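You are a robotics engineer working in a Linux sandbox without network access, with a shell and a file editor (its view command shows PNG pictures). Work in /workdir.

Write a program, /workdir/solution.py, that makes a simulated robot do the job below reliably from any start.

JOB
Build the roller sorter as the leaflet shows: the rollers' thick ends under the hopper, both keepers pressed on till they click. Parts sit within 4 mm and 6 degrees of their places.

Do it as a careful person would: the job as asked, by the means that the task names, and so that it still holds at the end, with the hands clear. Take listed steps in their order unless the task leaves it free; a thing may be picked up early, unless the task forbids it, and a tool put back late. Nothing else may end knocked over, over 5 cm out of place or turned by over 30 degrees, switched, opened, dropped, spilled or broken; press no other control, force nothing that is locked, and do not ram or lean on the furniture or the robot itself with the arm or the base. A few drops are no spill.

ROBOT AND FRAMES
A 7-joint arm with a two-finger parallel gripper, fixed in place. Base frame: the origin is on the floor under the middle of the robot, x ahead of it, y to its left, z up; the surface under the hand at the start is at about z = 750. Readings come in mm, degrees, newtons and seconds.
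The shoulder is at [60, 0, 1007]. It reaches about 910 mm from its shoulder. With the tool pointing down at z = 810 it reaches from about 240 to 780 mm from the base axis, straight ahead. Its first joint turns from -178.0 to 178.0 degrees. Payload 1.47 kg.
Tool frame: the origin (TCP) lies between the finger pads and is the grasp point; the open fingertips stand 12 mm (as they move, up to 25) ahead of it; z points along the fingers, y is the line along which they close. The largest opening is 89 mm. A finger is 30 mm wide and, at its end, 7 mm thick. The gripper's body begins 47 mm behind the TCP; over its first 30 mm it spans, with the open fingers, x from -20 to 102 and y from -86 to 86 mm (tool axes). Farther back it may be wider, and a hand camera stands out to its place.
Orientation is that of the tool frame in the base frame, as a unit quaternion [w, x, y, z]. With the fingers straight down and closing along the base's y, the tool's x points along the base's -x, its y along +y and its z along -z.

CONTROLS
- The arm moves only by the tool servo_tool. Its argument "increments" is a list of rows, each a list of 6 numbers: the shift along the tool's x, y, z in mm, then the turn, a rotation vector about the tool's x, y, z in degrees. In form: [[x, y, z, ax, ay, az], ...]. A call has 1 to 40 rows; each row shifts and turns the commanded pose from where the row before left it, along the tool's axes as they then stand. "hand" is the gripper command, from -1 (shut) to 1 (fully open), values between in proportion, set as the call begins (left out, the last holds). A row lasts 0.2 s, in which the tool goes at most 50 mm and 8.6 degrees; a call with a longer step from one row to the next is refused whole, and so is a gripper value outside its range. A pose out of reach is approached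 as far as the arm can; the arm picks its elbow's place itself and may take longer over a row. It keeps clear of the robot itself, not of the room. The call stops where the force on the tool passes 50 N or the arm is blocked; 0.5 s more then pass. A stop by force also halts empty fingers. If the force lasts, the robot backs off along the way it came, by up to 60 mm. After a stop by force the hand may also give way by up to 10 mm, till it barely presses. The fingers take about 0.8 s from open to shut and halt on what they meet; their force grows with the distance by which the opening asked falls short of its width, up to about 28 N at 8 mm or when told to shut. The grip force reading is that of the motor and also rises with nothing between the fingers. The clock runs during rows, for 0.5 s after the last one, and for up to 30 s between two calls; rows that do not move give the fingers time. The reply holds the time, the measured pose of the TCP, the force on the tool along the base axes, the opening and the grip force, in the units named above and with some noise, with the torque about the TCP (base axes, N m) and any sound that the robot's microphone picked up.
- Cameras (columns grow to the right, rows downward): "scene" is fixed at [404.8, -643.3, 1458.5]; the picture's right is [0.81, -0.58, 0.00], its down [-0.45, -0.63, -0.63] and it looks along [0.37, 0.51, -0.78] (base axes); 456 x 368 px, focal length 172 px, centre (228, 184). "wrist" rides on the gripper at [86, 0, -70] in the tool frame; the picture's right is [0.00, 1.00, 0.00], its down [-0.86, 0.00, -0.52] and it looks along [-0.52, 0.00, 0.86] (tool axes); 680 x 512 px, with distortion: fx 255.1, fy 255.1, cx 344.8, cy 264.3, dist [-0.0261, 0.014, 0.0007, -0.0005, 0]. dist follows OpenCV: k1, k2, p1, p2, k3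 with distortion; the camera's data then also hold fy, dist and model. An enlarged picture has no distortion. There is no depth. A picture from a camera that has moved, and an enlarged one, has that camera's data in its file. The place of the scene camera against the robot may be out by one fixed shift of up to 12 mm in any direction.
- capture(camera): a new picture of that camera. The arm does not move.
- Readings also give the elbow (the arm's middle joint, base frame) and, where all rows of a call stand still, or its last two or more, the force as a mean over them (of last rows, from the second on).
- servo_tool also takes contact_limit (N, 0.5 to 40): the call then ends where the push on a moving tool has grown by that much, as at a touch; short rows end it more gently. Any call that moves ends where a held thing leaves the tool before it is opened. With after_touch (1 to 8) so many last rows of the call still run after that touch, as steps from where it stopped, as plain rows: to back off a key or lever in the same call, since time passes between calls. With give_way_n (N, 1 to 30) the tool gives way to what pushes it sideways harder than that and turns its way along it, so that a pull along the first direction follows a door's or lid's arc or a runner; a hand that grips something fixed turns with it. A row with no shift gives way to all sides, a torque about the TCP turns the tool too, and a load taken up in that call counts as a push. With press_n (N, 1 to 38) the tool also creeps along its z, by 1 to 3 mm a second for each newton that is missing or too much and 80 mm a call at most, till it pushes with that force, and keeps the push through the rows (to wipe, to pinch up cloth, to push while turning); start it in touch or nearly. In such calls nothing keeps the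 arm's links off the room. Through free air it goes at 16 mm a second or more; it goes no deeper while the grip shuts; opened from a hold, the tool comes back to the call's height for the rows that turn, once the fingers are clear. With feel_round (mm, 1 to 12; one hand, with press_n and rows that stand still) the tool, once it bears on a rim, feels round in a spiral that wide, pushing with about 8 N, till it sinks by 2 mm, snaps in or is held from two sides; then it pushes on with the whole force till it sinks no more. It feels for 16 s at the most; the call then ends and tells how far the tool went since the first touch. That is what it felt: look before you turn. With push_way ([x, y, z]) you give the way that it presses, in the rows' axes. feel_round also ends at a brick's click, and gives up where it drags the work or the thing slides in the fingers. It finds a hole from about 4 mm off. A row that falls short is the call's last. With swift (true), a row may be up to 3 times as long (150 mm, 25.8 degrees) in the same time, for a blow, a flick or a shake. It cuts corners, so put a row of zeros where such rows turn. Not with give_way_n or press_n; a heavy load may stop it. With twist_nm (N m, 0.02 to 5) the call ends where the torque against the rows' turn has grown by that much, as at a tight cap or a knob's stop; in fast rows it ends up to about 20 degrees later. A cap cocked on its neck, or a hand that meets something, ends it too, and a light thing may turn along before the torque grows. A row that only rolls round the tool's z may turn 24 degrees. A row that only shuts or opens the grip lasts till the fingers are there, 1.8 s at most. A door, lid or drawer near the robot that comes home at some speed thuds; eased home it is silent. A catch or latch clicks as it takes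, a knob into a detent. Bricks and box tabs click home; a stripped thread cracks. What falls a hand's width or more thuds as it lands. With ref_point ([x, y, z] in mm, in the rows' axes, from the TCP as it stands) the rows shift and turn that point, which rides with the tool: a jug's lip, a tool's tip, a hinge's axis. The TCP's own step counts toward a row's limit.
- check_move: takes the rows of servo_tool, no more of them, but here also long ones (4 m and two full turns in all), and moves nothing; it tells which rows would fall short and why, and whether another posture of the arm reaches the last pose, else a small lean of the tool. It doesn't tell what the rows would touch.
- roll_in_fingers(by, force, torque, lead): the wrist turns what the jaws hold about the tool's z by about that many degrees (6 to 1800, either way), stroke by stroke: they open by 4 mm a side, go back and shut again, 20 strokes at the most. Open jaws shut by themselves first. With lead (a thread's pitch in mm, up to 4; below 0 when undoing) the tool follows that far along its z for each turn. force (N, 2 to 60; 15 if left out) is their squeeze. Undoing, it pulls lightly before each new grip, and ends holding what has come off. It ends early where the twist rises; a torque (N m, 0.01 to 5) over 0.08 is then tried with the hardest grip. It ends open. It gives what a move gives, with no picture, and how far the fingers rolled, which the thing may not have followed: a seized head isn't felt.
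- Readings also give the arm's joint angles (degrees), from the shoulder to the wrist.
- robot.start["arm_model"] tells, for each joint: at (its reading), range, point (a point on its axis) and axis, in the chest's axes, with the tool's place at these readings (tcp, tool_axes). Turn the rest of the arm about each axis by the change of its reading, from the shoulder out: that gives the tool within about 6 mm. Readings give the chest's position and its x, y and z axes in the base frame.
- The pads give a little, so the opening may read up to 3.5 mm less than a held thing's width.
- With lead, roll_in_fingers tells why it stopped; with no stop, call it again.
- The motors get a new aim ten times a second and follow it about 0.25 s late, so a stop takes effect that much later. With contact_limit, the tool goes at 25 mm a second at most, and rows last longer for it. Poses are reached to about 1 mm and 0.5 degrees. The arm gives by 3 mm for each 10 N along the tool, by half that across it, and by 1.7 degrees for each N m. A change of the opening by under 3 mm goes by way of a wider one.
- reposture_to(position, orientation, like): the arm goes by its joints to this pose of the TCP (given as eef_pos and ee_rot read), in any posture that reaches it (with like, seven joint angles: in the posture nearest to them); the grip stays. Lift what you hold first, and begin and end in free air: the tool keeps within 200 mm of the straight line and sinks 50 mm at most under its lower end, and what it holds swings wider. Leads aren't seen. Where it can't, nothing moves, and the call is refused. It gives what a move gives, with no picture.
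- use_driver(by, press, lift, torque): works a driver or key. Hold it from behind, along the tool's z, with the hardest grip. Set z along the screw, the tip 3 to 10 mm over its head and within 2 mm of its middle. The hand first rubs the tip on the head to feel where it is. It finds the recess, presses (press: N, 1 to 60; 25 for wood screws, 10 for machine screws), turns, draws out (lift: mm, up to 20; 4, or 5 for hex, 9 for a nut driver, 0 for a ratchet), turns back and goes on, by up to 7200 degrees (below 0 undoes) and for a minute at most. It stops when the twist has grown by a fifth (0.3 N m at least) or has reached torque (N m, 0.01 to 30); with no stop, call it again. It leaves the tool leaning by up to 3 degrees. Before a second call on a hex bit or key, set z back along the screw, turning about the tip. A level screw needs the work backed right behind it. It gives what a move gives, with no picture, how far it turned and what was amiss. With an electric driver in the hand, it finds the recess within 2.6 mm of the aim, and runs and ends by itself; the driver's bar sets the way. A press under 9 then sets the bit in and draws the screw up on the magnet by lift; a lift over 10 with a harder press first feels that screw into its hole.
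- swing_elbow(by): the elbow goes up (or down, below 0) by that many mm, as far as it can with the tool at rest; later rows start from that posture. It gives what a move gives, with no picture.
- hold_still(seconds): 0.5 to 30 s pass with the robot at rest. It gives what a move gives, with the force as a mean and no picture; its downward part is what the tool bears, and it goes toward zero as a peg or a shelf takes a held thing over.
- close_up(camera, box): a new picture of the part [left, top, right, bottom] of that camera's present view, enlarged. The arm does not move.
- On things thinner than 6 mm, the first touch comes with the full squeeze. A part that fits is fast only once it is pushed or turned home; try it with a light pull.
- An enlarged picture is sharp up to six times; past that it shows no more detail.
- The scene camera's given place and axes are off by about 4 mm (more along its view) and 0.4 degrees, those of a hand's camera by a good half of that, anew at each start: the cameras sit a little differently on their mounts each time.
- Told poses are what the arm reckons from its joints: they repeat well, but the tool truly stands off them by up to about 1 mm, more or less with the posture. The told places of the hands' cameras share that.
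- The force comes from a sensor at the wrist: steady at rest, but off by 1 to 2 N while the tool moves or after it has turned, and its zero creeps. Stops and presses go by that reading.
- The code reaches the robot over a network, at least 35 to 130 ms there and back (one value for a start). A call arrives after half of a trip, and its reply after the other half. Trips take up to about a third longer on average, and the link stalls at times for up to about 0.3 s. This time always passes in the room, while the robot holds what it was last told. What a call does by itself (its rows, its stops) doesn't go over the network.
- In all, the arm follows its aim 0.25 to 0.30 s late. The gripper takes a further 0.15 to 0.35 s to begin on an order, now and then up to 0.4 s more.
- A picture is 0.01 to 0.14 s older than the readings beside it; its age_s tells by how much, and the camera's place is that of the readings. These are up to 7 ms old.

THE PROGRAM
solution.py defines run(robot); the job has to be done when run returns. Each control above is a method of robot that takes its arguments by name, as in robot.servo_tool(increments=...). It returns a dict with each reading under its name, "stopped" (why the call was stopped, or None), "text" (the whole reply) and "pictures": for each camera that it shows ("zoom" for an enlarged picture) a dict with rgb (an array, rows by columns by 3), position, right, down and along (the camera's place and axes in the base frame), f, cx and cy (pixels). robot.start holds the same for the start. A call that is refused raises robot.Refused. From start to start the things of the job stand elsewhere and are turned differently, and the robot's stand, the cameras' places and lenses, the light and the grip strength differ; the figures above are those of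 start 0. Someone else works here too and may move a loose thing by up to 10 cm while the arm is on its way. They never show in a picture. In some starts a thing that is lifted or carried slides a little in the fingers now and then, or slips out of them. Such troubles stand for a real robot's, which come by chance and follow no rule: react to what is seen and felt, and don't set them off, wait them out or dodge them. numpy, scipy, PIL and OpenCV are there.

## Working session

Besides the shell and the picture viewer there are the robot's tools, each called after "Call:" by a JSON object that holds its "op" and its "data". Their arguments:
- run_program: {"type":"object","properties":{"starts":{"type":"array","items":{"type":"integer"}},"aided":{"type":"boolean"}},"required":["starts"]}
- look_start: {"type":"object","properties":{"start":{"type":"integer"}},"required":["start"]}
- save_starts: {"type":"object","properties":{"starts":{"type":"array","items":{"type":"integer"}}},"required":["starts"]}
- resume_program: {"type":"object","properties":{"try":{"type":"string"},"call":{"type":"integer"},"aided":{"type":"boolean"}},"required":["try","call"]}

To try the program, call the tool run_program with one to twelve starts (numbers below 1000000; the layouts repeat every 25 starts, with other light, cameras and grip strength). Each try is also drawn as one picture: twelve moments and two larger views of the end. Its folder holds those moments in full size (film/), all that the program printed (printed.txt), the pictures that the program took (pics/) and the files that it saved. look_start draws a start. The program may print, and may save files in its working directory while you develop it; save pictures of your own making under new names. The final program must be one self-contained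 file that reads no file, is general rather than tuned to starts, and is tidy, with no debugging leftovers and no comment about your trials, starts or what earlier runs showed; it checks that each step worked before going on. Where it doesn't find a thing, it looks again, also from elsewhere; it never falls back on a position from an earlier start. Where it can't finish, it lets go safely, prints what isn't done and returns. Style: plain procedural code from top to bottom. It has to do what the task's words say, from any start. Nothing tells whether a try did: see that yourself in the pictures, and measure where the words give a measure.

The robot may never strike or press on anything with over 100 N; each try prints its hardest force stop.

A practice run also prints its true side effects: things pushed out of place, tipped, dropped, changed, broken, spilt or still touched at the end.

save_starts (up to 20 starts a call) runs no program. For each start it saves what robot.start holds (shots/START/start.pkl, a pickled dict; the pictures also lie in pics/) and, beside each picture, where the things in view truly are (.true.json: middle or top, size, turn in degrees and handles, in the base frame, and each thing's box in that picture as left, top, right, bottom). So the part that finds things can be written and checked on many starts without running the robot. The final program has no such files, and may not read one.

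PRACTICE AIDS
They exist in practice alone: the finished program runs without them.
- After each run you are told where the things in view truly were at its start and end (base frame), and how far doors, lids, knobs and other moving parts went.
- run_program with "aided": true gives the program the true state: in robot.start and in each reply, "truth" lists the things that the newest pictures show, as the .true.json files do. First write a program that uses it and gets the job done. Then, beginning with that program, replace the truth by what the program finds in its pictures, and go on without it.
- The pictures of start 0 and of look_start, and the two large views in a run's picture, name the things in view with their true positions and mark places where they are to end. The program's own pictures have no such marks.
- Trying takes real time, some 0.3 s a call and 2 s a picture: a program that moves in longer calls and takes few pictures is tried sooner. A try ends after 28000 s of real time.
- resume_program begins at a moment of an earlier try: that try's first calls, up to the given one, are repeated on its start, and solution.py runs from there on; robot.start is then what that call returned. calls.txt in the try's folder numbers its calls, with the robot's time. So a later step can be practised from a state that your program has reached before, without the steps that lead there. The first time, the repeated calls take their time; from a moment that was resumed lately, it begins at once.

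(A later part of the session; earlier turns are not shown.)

View /tmp/m.png

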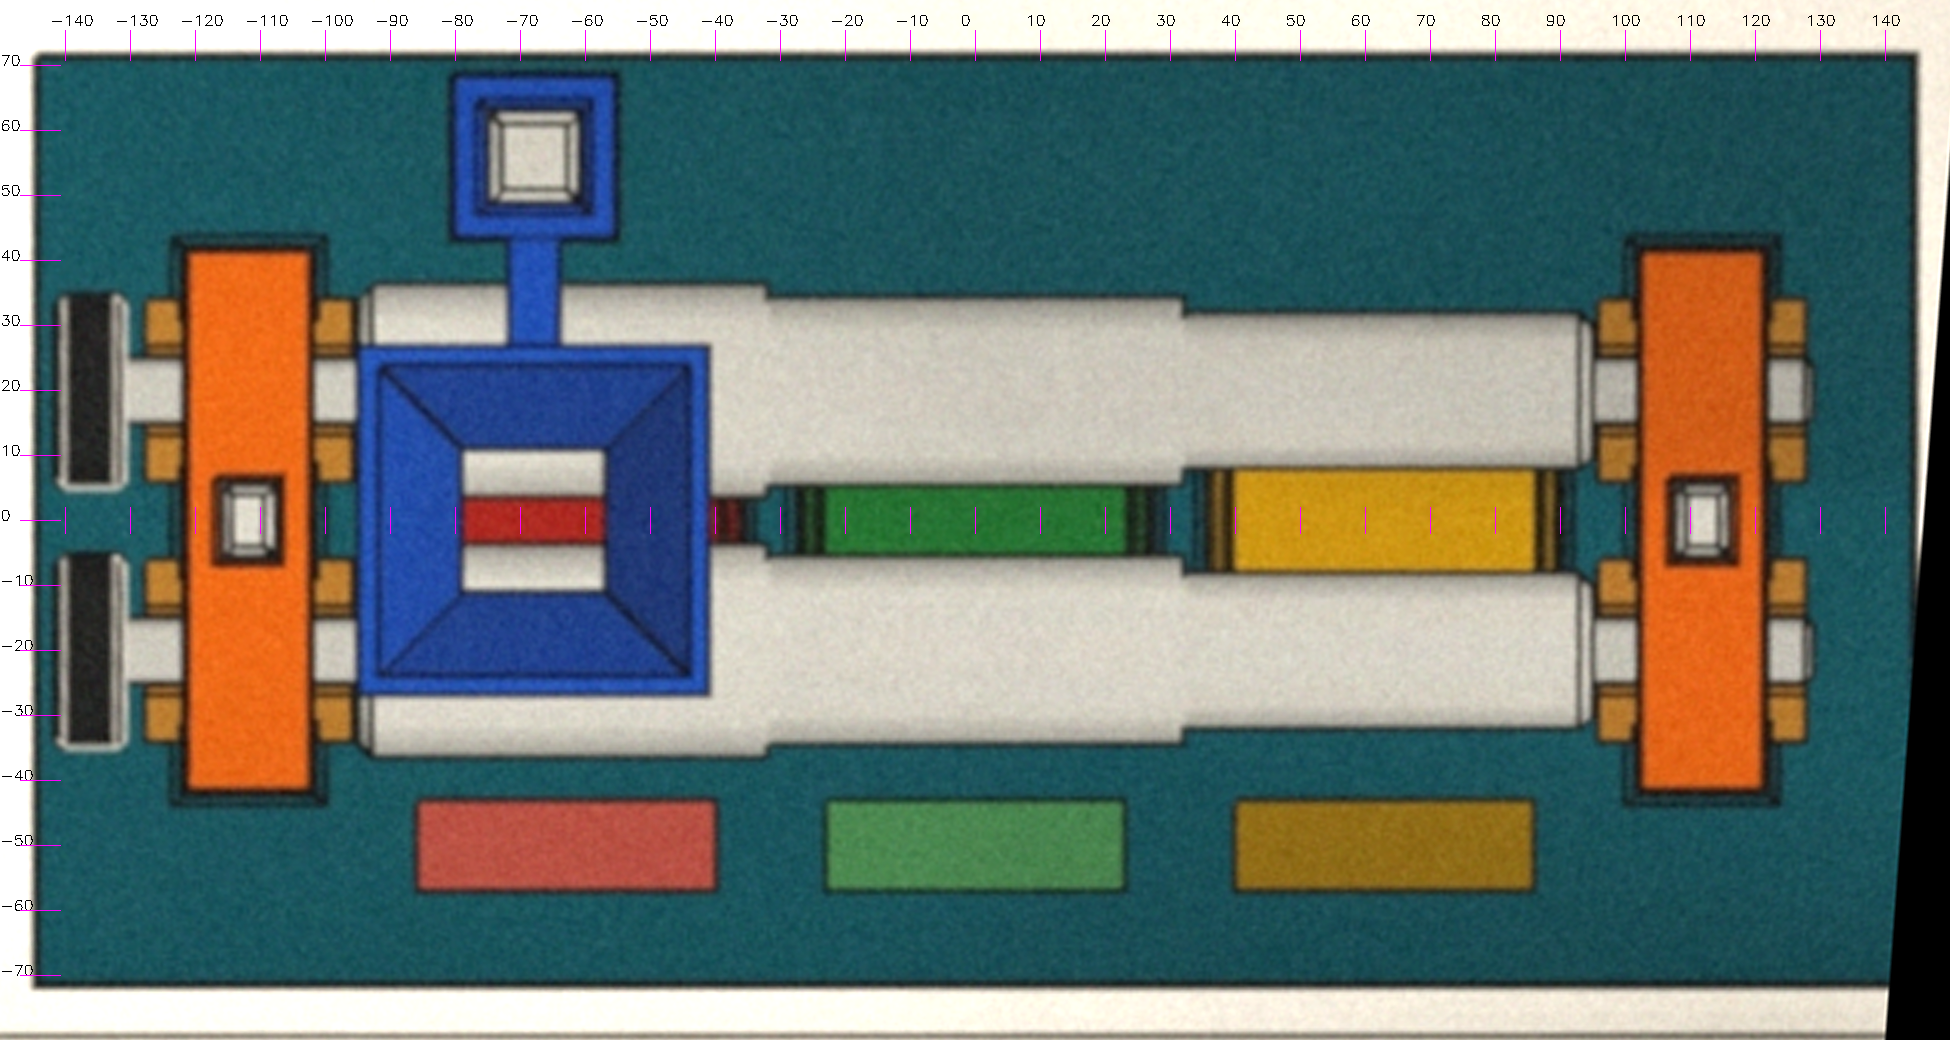

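```bash
cd /workdir; cat > dev/fitdims.py <<'EOF'
import numpy as np, cv2, pickle, sys, glob
from scipy.spatial import ConvexHull
from scipy.optimize import least_squares
from scipy.spatial.transform import Rotation as Rot
def rect(hx,hy,z,cx=0,cy=0,r=0):
    if r:
        a=np.radians([0,22.5,45,67.5,90]); out=[]
        for k,(sx,sy) in enumerate([(1,1),(-1,1),(-1,-1),(1,-1)]):
            out+=[[cx+sx*(hx-r)+r*np.cos(t+k*np.pi/2),cy+sy*(hy-r)+r*np.sin(t+k*np.pi/2),z] for t in a]
        return np.array(out)
    return np.array([[cx+sx*hx,cy+sy*hy,z] for sx,sy in [(1,1),(-1,1),(-1,-1),(1,-1)]],float)
def loft(levels,cx=0,cy=0,r=0): return np.vstack([rect(hx,hy,z,cx,cy,r) for z,hx,hy in levels])
def lathe(levels,z=0,n=40):
    a=np.arange(n)*2*np.pi/n
    return np.vstack([np.c_[np.full(n,x),r*np.cos(a),z+r*np.sin(a)] for x,r in levels])
def prism(prof,x0,x1): return np.array([[x,y,z] for x in (x0,x1) for y,z in prof],float)
def bed(H=16,sx=12,sy=44,sc=1.5,px=29.5,py=28.5,pc=1.5,ph=10,pz=110,gh=7,gc=2,top=134,fx=112,cx=63,ox=-68,oy=56,ly=-50,lx=23,lh=7,c=0.5):
    s=[loft([(0,145,72),(H,145,72)]),loft([(H,ph,ph),(pz,ph,ph)],ox,oy),loft([(pz,gh,gh),(top-gc,gh,gh),(top,gh-gc,gh-gc)],ox,oy)]
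    d=[]
    for x in (-fx,fx): d+=[rect(sx,sy,H,x),rect(sx-sc,sy-sc,H-sc,x)]
    for x in (-cx,0,cx): d+=[rect(px,py,H,x),rect(px-pc,py-pc,H-pc,x),rect(lx,lh,H+.2,x,ly)]
    return s,d
def frame(zt=82,zn=64,y0=8.5,y1=31.5,c=1.5,gx=4,gy=5.5,gc=1.5,top=93,hx=10,hy=42):
    s=[loft([(0,hx,hy),(zn,hx,hy)]),prism([(-y0,zn),(y0,zn),(y0,zt-c),(y0-c,zt),(c-y0,zt),(-y0,zt-c)],-hx,hx),loft([(zt,gx,gy),(top-gc,gx,gy),(top,gx-gc,gy-gc)])]
    for k in (1,-1): s.append(prism([(k*y1,zn),(k*hy,zn),(k*hy,zt),(k*(y1+c),zt),(k*y1,zt-c)],-hx,hx))
    return s,[]
def bearing(h=19.5,zf=8,g=5.5,c=1.2,wy=11,fx=10.6,hx=16,hy=14,h2=19.5):
    s=[loft([(0,fx,wy),(zf,fx,wy)])]
    for k in (1,-1):
        s.append(prism([(k*g,zf),(k*wy,zf),(k*wy,h2),(k*(g+c),h2),(k*g,h2-c)],-fx,fx))
        s.append(loft([(0,(hx-fx)/2,hy),(zf,(hx-fx)/2,hy)],k*(hx+fx)/2))
        for m in (1,-1): s.append(prism([(k*g,zf),(k*hy,zf),(k*hy,h),(k*(g+c),h),(k*g,h-c)],m*fx,m*hx))
    return s,[]
def keeper(h=12,hx=10,hy=42,c=.8,ax=5.5,ay=7,ac=1.2):
    return [loft([(0,hx,hy),(h-c,hx,hy),(h,hx-c,hy-c)])],[rect(ax,ay,h),rect(ax-ac,ay-ac,h-ac)]
def cup(h=42,hx=27,hy=26,r=4,w=3,r2=2.5,c=1):
    return [np.vstack([rect(hx-c,hy-c,0,r=r-c),rect(hx,hy,c,r=r),rect(hx,hy,h-c,r=r),rect(hx-c,hy-c,h,r=r-c)])],[rect(hx-w,hy-w,h,r=r2)]
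def hopper(h=44,zb=31,a=27,b=14,w=3,sy=56,sh=13,sz=26,c=.8,o=9.5,oc=2,aw=4,az=31,az0=22):
    s=[loft([(0,b,b),(zb,a,a),(h,a,a)]),loft([(0,sh,sh),(sz-c,sh,sh),(sz,sh-c,sh-c)],0,sy),loft([(az0,aw,(sy-sh-20)/2),(az,aw,(sy-sh-20)/2)],0,(sy-sh+20)/2)]
    return s,[rect(a-w,a-w,h),rect(o,o,sz,0,sy),rect(o-oc,o-oc,sz-oc,0,sy)]
def roller(r1=16.5,r2=14.5,r3=12,rj=5,rw=15,x0=-142,x1=-130,x2=-95,x3=-32,x4=32,x5=95,x6=129,c=2,cw=2):
    return [lathe(l) for l in [[(x0,rw-cw),(x0+cw,rw),(x1-cw,rw),(x1,rw-cw)],[(x1,rj),(x6,rj)],[(x2,r1-c),(x2+c,r1),(x3,r1)],[(x3,r2),(x4,r2)],[(x4,r3),(x5-c,r3),(x5,r3-c)]]],[]
def topo(solids,decals,step):
    hulls=[ConvexHull(v) for v in solids]; eqs=[h.equations for h in hulls]
    I=[];N1=[];N2=[];off=0;K=[]
    for v,h in zip(solids,hulls):
        for f,nb in enumerate(h.neighbors):
            for k,g in enumerate(nb):
                n1,n2=h.equations[f,:3],h.equations[g,:3]
                if g<f or n1@n2>.9999: continue
                i,j=np.delete(h.simplices[f],k); L=np.linalg.norm(v[i]-v[j]); n=max(1,int(round(L/step)))
                for t in (np.arange(n)+.5)/n: I.append((off+i,off+j,t));N1.append(n1);N2.append(n2);K.append(0)
        off+=len(v)
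    for v in decals:
        for i in range(len(v)):
            j=(i+1)%len(v); n=max(1,int(round(np.linalg.norm(v[i]-v[j])/step)))
            for t in (np.arange(n)+.5)/n: I.append((off+i,off+j,t));N1.append([0,0,1]);N2.append([0,0,1]);K.append(1)
        off+=len(v)
    I=np.array(I);N1=np.array(N1,float);N2=np.array(N2,float);K=np.array(K)
    P,T=pts(solids,decals,I); B=np.cross(T,N1); fill=0
    for a in (np.arange(16)+.5)*np.pi/8:
        Q=P+.15*(np.cos(a)*N1+np.sin(a)*B); fill=fill+np.any([(Q@e[:,:3].T+e[:,3]).max(1)<0 for e in eqs],0)
    smooth=(N1*N2).sum(1)>.9
    ok=(K==1)|(fill<8)|((fill>9)&(fill<15))|(smooth&(fill==8))
    return I[ok],N1[ok],N2[ok],K[ok],eqs
def pts(solids,decals,I):
    V=np.vstack(solids+decals); a,b=V[I[:,0].astype(int)],V[I[:,1].astype(int)]; T=b-a
    return a+T*I[:,2:],T/np.linalg.norm(T,axis=1)[:,None]
def blocked(P,c,eqs):
    out=np.zeros(len(P),bool); D=c-P
    for e in eqs:
        s=P@e[:,:3].T+e[:,3]+.1; d=D@e[:,:3].T; t=-s/np.where(abs(d)<1e-9,1e-9,d)
        out|=np.maximum(np.where(d<0,t,-1).max(1),0)<np.where(d>=0,t,1).min(1)
    return out
def cam(p,m):
    R=np.c_[p['right'],p['down'],p['along']]; u,_,vt=np.linalg.svd(R); R=u@vt
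    return R@Rot.from_rotvec(np.radians(m[3:])).as_matrix(),p['position']+R@m[:3]
def proj(p,R,c,P):
    X=(P-c)@R; return X[:,:2]/X[:,2:]*p['f']+[p['cx'],p['cy']]
def measure(im,u,n,r):
    s=np.arange(-r-1,r+1.01,.5); t=np.c_[-n[:,1],n[:,0]]; pr=0
    for k in (-2,0,2):
        q=(u[:,None]+s[None,:,None]*n[:,None]+k*t[:,None]).astype(np.float32); pr=pr+cv2.remap(im,q[...,0],q[...,1],cv2.INTER_LINEAR,borderMode=cv2.BORDER_REPLICATE)/3
    g=np.linalg.norm(pr[:,2:]-pr[:,:-2],axis=2); s=s[1:-1]
    pk=(g[:,1:-1]>g[:,:-2])&(g[:,1:-1]>=g[:,2:]); sc=np.where(pk,np.sqrt(g[:,1:-1])*np.exp(-.5*(s[1:-1]/(r*.7))**2),0); k=sc.argmax(1)+1; i=np.arange(len(u))
    a,b,c=g[i,k-1],g[i,k],g[i,k+1]; d=s[k]+.25*(a-c)/np.minimum(a-2*b+c,-1e-6)
    return d,np.where(sc.max(1)>0,np.clip((b-2)/6,0,1),0)
def fitall(groups,out,PIX=0.0):
    # groups: (fn, free, poses, files)
    names=[];x=[];sig=[]
    def add(n,v,s):
        i=len(x); names.extend(n); x.extend(v); sig.extend(s); return slice(i,len(x))
    ms=add(['m']*6,[0]*6,[3]*3+[.4]*3); G=[]
    for fn,free,pose,files in groups:
        import inspect; dv={k:v.default for k,v in inspect.signature(fn).parameters.items()}
        ps=add(['pose']*4,pose,[3,3,.3 if fn is not roller else 2,3]); ds=add(free,[dv[k] for k in free],[3]*len(free))
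        vs=[add(['v']*6,[0]*6,[.5]*3+[.05]*3) for f in files]
        pics=[pickle.load(open(f,'rb'))[0] for f in files]
        for p in pics: p['im']=cv2.GaussianBlur(p['rgb'].astype(np.float32),(0,0),.8); p['cx']+=PIX; p['cy']+=PIX
        G.append((fn,free,ps,ds,vs,pics))
    x=np.array(x,float);x0=x.copy();sig=np.array(sig)
    def place(fn,v):
        R=Rot.from_euler('z',v[3],degrees=True).as_matrix()
        if fn is roller: R=R@Rot.from_euler('y',0,degrees=True).as_matrix()
        return R,v[:3]
    for r in [14,10,7,5,4,3,2,2,2]:
        M=[];ims=[]
        for fn,free,ps,ds,vs,pics in G:
            s,d=fn(**dict(zip(free,x[ds]))); I,N1,N2,K,eqs=topo(s,d,3 if fn in(bed,roller) else 1.5); P,T=pts(s,d,I); Ro,to=place(fn,x[ps]); mm=[]
            for p,v in zip(pics,vs):
                R,c=cam(p,x[ms]+x[v]); co=Ro.T@(c-to); f1=((co-P)*N1).sum(1)>0; f2=((co-P)*N2).sum(1)>0
                ok=np.where(((N1*N2).sum(1)>.9)&(K==0),f1!=f2,f1|f2)&~blocked(P+K[:,None]*[0,0,2.5],co,eqs)
                u=proj(p,R,c,P@Ro.T+to); t=proj(p,R,c,(P+T*.1)@Ro.T+to)-u; t/=np.linalg.norm(t,axis=1)[:,None]; n=np.c_[-t[:,1],t[:,0]]
                ok&=(u>3).all(1)&(u<[676,508]).all(1)
                dd,w=measure(p['im'],u[ok],n[ok],r); mm.append((ok,u[ok]+dd[:,None]*n[ok],n[ok],w))
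                o=cv2.resize(p['rgb'],None,fx=1.5,fy=1.5,interpolation=cv2.INTER_CUBIC)
                for a,ww,d_ in zip(u[ok],w,dd): cv2.circle(o,tuple(np.round(((a+.5)*1.5-.5)*16).astype(int)),14,(255,255,0) if ww>.3 and abs(d_)<1 else (255,0,255),-1,cv2.LINE_AA,4)
                ims.append(o[::-1,::-1][:768,:1020])
            M.append((I,mm))
        def res(x):
            out=[(x-x0)/sig*1.0]
            for (fn,free,ps,ds,vs,pics),(I,mm) in zip(G,M):
                P,T=pts(*fn(**dict(zip(free,x[ds]))),I); Ro,to=place(fn,x[ps]); P=P@Ro.T+to
                for p,v,(ok,u,n,w) in zip(pics,vs,mm):
                    R,c=cam(p,x[ms]+x[v]); e=((proj(p,R,c,P[ok])-u)*n).sum(1); k=r/3
                    out.append(.5*w*np.sign(e)*k*np.sqrt(np.log1p((e/k)**2)))
            return np.concatenate(out)
        x=least_squares(res,x,max_nfev=6,x_scale=sig,diff_step=None).x
    print('mount',np.round(x[ms],2))
    for (fn,free,ps,ds,vs,pics),(I,mm) in zip(G,M):
        print(fn.__name__,np.round(x[ps],2),{k:round(float(v),2) for k,v in zip(free,x[ds])})
        print('  view offs',np.round(np.std([x[v] for v in vs],0),2))
    pickle.dump(ims,open(out,'wb'))
def sheet(pk,idx,out):
    ims=pickle.load(open(pk,'rb')); ims=[np.pad(ims[i],((0,768-ims[i].shape[0]),(0,1020-ims[i].shape[1]),(0,0))) for i in idx]
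    cv2.imwrite(out,np.vstack([np.hstack(ims[i:i+2]) for i in range(0,len(ims),2)])[:,:,::-1])
if __name__=='__main__':
    A='runs/003_start0/';B='runs/004_start7/'; g=lambda s:sorted(glob.glob(s))
    c,s=np.cos(np.radians(118)),np.sin(np.radians(118))
    fitall([(bed,'H sx sy sc px py pc ph pz gh gc top fx cx ox oy ly lx lh'.split(),[489,88,750,-153],g(B+'bed*.pkl')),
        (hopper,'zb b w sy sh sz c o oc aw az'.split(),[379+21*s,369-21*c,750,118],g(B+'hop*.pkl')),
        (roller,'r1 r2 r3 rj rw x0 x1 x3 x5 x6 c cw'.split(),[660+6.5*.94,-133+6.5*.342,773,20],g(B+'roll*.pkl'))],'/tmp/b.pk')
    fitall([(bed,'H'.split(),[499,-9,750,132],g(A+'bed*.pkl')),
        (frame,'zt zn y0 y1 c gx gy gc top hx hy'.split(),[480,249,750,-86],g(A+'frame*.pkl')),
        (bearing,'h h2 zf g c wy fx hx hy'.split(),[343,179,750,96],g(A+'bear*.pkl')),
        (keeper,'h hx hy c ax ay ac'.split(),[363,343,750,-128],g(A+'keep*.pkl')),
        (cup,'h hx hy r w r2'.split(),[419,-383,750,-156],g(A+'cup*.pkl'))],'/tmp/a.pk')
    sheet('/tmp/b.pk',[0,4,7,11],'/tmp/m.png'); sheet('/tmp/a.pk',[6,10,13,19],'/tmp/m2.png')
EOF
time python3 dev/fitdims.py
```

```text
mount [-0.47 -1.74  4.56  0.18 -0.02  0.18]
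bed [ 489.02   88.8   750.12 -152.96] {'H': 15.55, 'sx': 10.43, 'sy': 43.24, 'sc': 0.03, 'px': 27.55, 'py': 27.4, 'pc': 0.01, 'ph': 11.0, 'pz': 102.52, 'gh': 6.96, 'gc': -0.06, 'top': 131.21, 'fx': 111.68, 'cx': 62.8, 'ox': -67.6, 'oy': 56.72, 'ly': -49.51, 'lx': 23.09, 'lh': 7.07}
  view offs [0.12 0.13 0.31 0.03 0.01 0.03]
hopper [397.97 379.08 749.45 118.35] {'zb': 33.27, 'b': 11.18, 'w': 3.08, 'sy': 56.49, 'sh': 12.99, 'sz': 25.89, 'c': 0.03, 'o': 7.33, 'oc': -0.08, 'aw': 3.92, 'az': 32.87}
  view offs [0.56 0.67 0.62 0.02 0.02 0.01]
roller [ 666.35 -131.09  774.56   20.41] {'r1': 16.32, 'r2': 14.36, 'r3': 11.87, 'rj': 4.93, 'rw': 13.35, 'x0': -141.36, 'x1': -130.48, 'x3': -32.72, 'x5': 94.3, 'x6': 126.73, 'c': 2.0, 'cw': 0.0}
  view offs [0.24 0.22 0.11 0.01 0.01 0.01]
mount [-0.05 -1.11  1.1   0.04  0.32 -0.04]
bed [498.51 -10.5  750.18 132.51] {'H': 16.73}
  view offs [0.1  0.15 0.2  0.02 0.02 0.01]
frame [480.46 247.42 749.97 -85.64] {'zt': 80.37, 'zn': 61.78, 'y0': 8.58, 'y1': 31.42, 'c': -0.01, 'gx': 3.98, 'gy': 5.55, 'gc': -0.01, 'top': 91.47, 'hx': 10.0, 'hy': 41.91}
  view offs [0.11 0.1  0.15 0.01 0.02 0.01]
bearing [342.64 180.15 749.98  96.3 ] {'h': 18.92, 'h2': 17.86, 'zf': 7.52, 'g': 5.41, 'c': -0.0, 'wy': 10.69, 'fx': 13.35, 'hx': 13.37, 'hy': 13.89}
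  view offs [0.09 0.12 0.1  0.01 0.01 0.01]
keeper [ 363.27  341.88  749.91 -127.7 ] {'h': 10.93, 'hx': 10.11, 'hy': 42.15, 'c': -0.0, 'ax': 4.37, 'ay': 5.86, 'ac': 0.13}
  view offs [0.52 0.32 0.11 0.01 0.03 0.02]
cup [ 418.63 -382.5   750.21 -155.72] {'h': 39.91, 'hx': 27.75, 'hy': 26.59, 'r': 1.34, 'w': 3.41, 'r2': 0.21}
  view offs [0.32 1.   0.21 0.03 0.02 0.  ]
real	2m19.774s
user	2m58.457s
sys	0m4.596s
```

View /tmp/m.png

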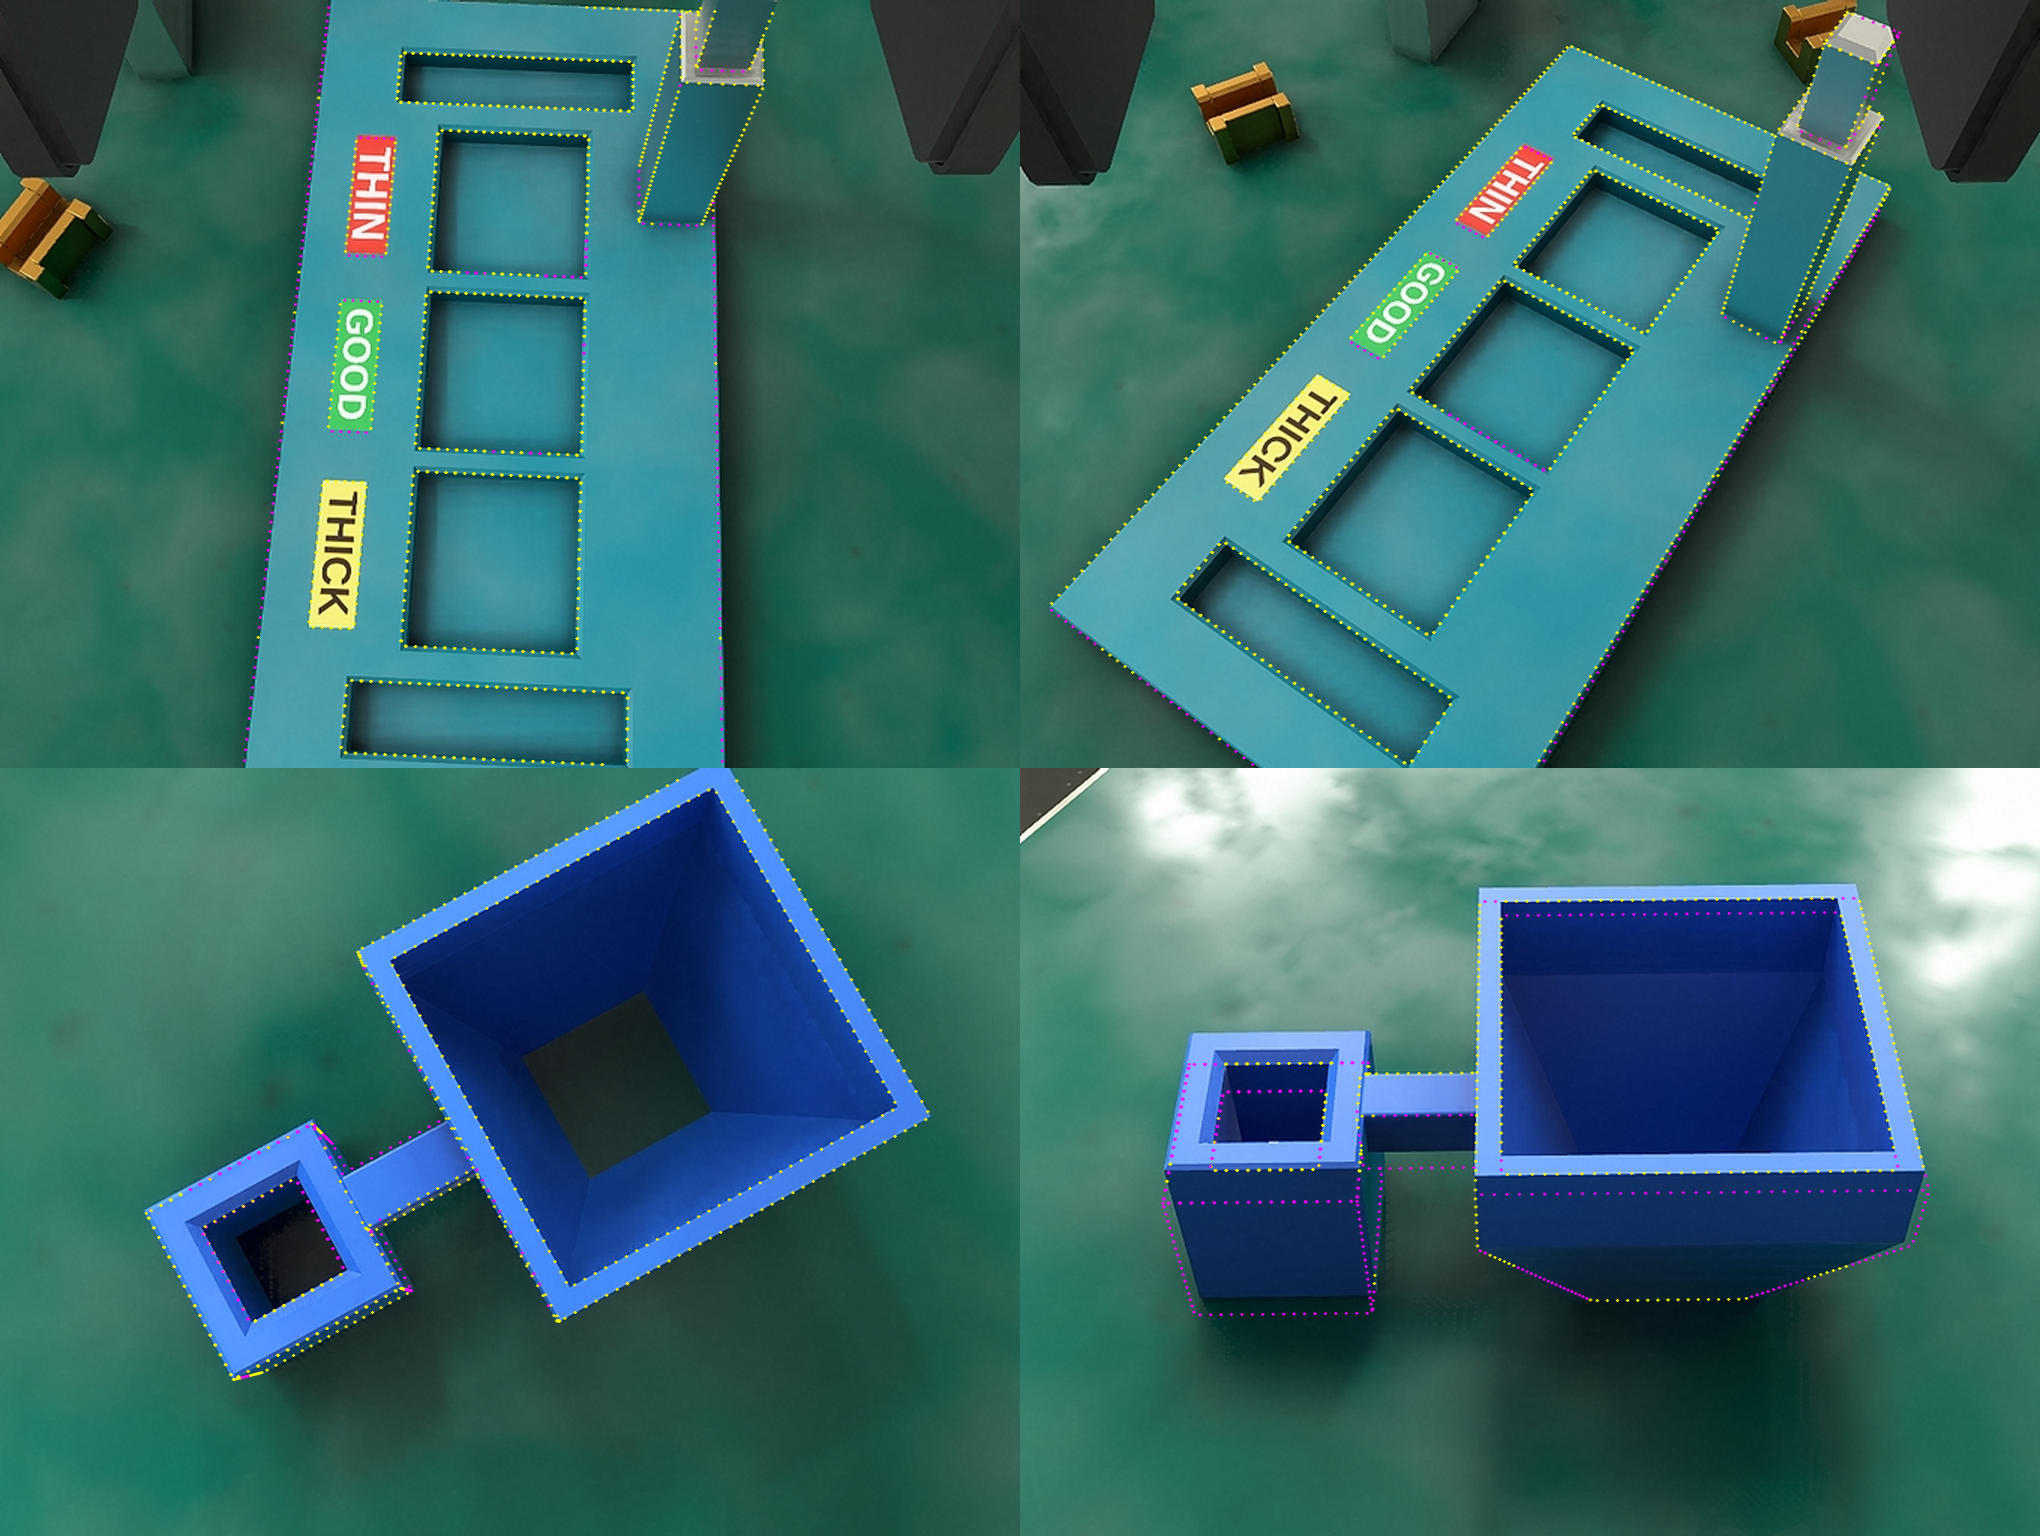

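View /tmp/m2.png

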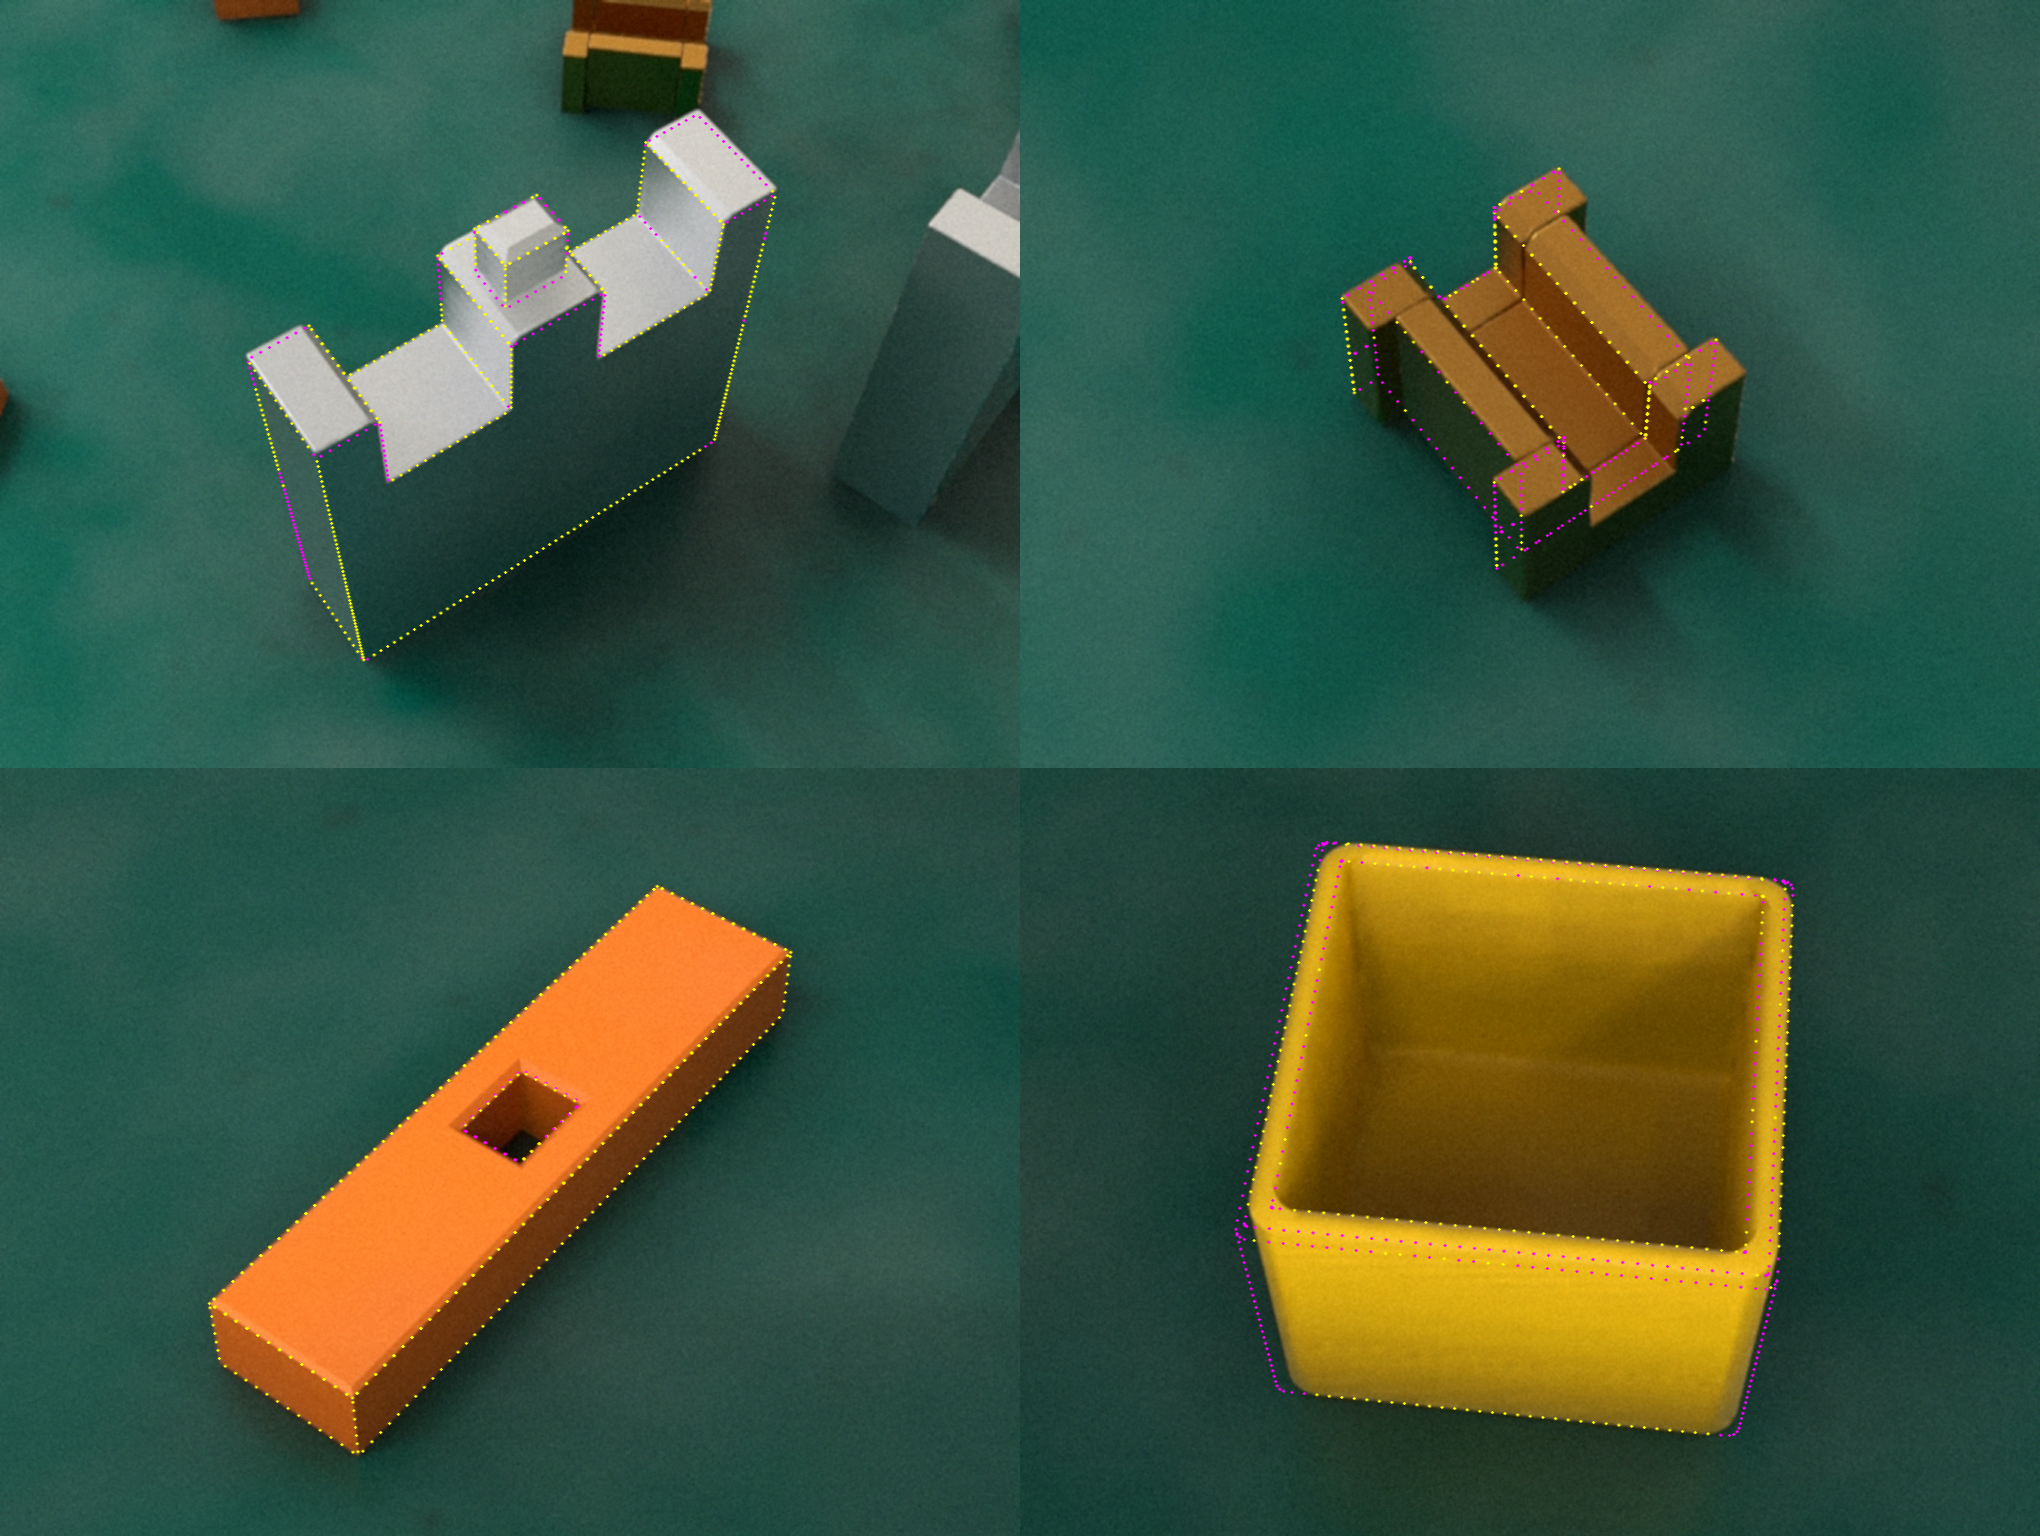

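```bash
cd /workdir; python3 - <<'EOF'
import re
s=open('dev/fitdims.py').read()
s=s.replace("for r in [14,10,7,5,4,3,2,2,2]:","sig0=sig.copy(); isdim=np.array([n not in('m','pose','v') for n in names])\n    for r,fr in [(16,0),(12,0),(9,0),(7,0),(5,0),(4,0),(3,0),(3,1),(2.5,1),(2,1),(2,1),(2,1),(1.5,1)]:\n        sig=np.where(isdim,1 if fr else .001,sig0)")
s=s.replace("x=least_squares(res,x,max_nfev=6,x_scale=sig,diff_step=None).x","""act=np.where(~isdim|bool(fr))[0]; r0=res(x); J=np.array([(res(x+1e-4*np.eye(len(x))[i])-r0)/1e-4 for i in act]).T
        x[act]-=np.linalg.lstsq(J,r0,rcond=None)[0]""")
s=s.replace("out.append(.5*w*np.sign(e)*k*np.sqrt(np.log1p((e/k)**2)))","out.append(.5*w*e)")
s=s.replace("mm.append((ok,u[ok]+dd[:,None]*n[ok],n[ok],w))","mm.append((ok,u[ok]+dd[:,None]*n[ok],n[ok],w/np.sqrt(1+(dd/(r/2))**2)))")
s=s.replace("H=16,sx=12,sy=44,sc=1.5,px=29.5,py=28.5,pc=1.5,ph=10,pz=110","H=16,sx=12,sy=44.2,sc=1.6,px=29.3,py=28.3,pc=1.6,ph=11,pz=104")
s=s.replace("zt=82,zn=64","zt=82,zn=62.5").replace("zb=31,a=27,b=14,w=3,sy=56,sh=13,sz=26,c=.8,o=9.5,oc=2,aw=4,az=31,az0=22","zb=32,a=27,b=14,w=3,sy=56,sh=13,sz=30,c=.8,o=9.5,oc=2,aw=4,az=30,az0=21")
s=s.replace("'zb b w sy sh sz c o oc aw az'","'zb b w sy sh sz c o oc aw az az0'").replace("[343,179,750,96]","[343,178.5,750,96]")
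s=s.replace("sheet('/tmp/b.pk',[0,4,7,11],'/tmp/m.png'); sheet('/tmp/a.pk',[6,10,13,19],'/tmp/m2.png')","sheet('/tmp/b.pk',[11,15],'/tmp/m.png'); sheet('/tmp/a.pk',[10,19],'/tmp/m2.png')")
open('dev/fitdims.py','w').write(s)
EOF
time OMP_NUM_THREADS=1 python3 dev/fitdims.py; python3 -c "
import cv2,numpy as np
cv2.imwrite('/tmp/m.png',cv2.resize(np.vstack([cv2.imread('/tmp/m.png'),cv2.imread('/tmp/m2.png')]),None,fx=.75,fy=.75,interpolation=cv2.INTER_AREA))"
```

```text
mount [-0.46 -2.4   3.96  0.05 -0.01  0.15]
bed [ 489.27   88.23  749.91 -152.94] {'H': 16.8, 'sx': 11.92, 'sy': 43.97, 'sc': 1.51, 'px': 29.16, 'py': 28.13, 'pc': 1.53, 'ph': 11.05, 'pz': 102.53, 'gh': 7.01, 'gc': 2.01, 'top': 133.43, 'fx': 112.22, 'cx': 63.13, 'ox': -68.03, 'oy': 56.26, 'ly': -50.06, 'lx': 23.08, 'lh': 7.06}
  view offs [0.09 0.13 0.11 0.03 0.02 0.01]
hopper [397.75 379.39 749.82 118.42] {'zb': 30.0, 'b': 14.06, 'w': 3.09, 'sy': 56.02, 'sh': 13.02, 'sz': 29.64, 'c': 0.59, 'o': 8.91, 'oc': 1.55, 'aw': 3.95, 'az': 29.79, 'az0': 21.98}
  view offs [0.6  0.82 0.66 0.04 0.02 0.02]
roller [ 666.21 -130.89  774.19   20.45] {'r1': 16.39, 'r2': 14.43, 'r3': 11.93, 'rj': 4.95, 'rw': 14.88, 'x0': -141.58, 'x1': -130.64, 'x3': -32.43, 'x5': 94.6, 'x6': 128.14, 'c': 2.0, 'cw': 1.5}
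  view offs [0.19 0.18 0.09 0.01 0.01 0.01]
mount [-0.21 -1.22  1.09  0.01  0.37 -0.11]
bed [498.56 -10.41 750.18 132.59] {'H': 16.91}
  view offs [0.11 0.14 0.17 0.02 0.01 0.01]
frame [480.49 247.47 749.97 -85.55] {'zt': 81.8, 'zn': 61.82, 'y0': 8.55, 'y1': 31.45, 'c': 1.46, 'gx': 4.0, 'gy': 5.53, 'gc': 1.48, 'top': 92.99, 'hx': 9.99, 'hy': 41.94}
  view offs [0.08 0.09 0.17 0.01 0.01 0.01]
bearing [343.   177.74 750.    96.37] {'h': 19.15, 'h2': 19.13, 'zf': 7.82, 'g': 5.38, 'c': 1.42, 'wy': 10.95, 'fx': 10.64, 'hx': 15.92, 'hy': 13.9}
  view offs [0.04 0.13 0.28 0.01 0.   0.  ]
keeper [ 363.3   341.93  749.92 -127.61] {'h': 11.61, 'hx': 10.13, 'hy': 42.17, 'c': 0.62, 'ax': 5.34, 'ay': 6.86, 'ac': 1.06}
  view offs [0.53 0.3  0.13 0.01 0.03 0.01]
cup [ 418.28 -382.42  750.19 -155.76] {'h': 41.05, 'hx': 27.21, 'hy': 26.25, 'r': 4.4, 'w': 2.96, 'r2': 1.88}
  view offs [0.35 0.86 0.19 0.05 0.01 0.01]
real	0m50.245s
user	0m48.860s
sys	0m0.953s
```

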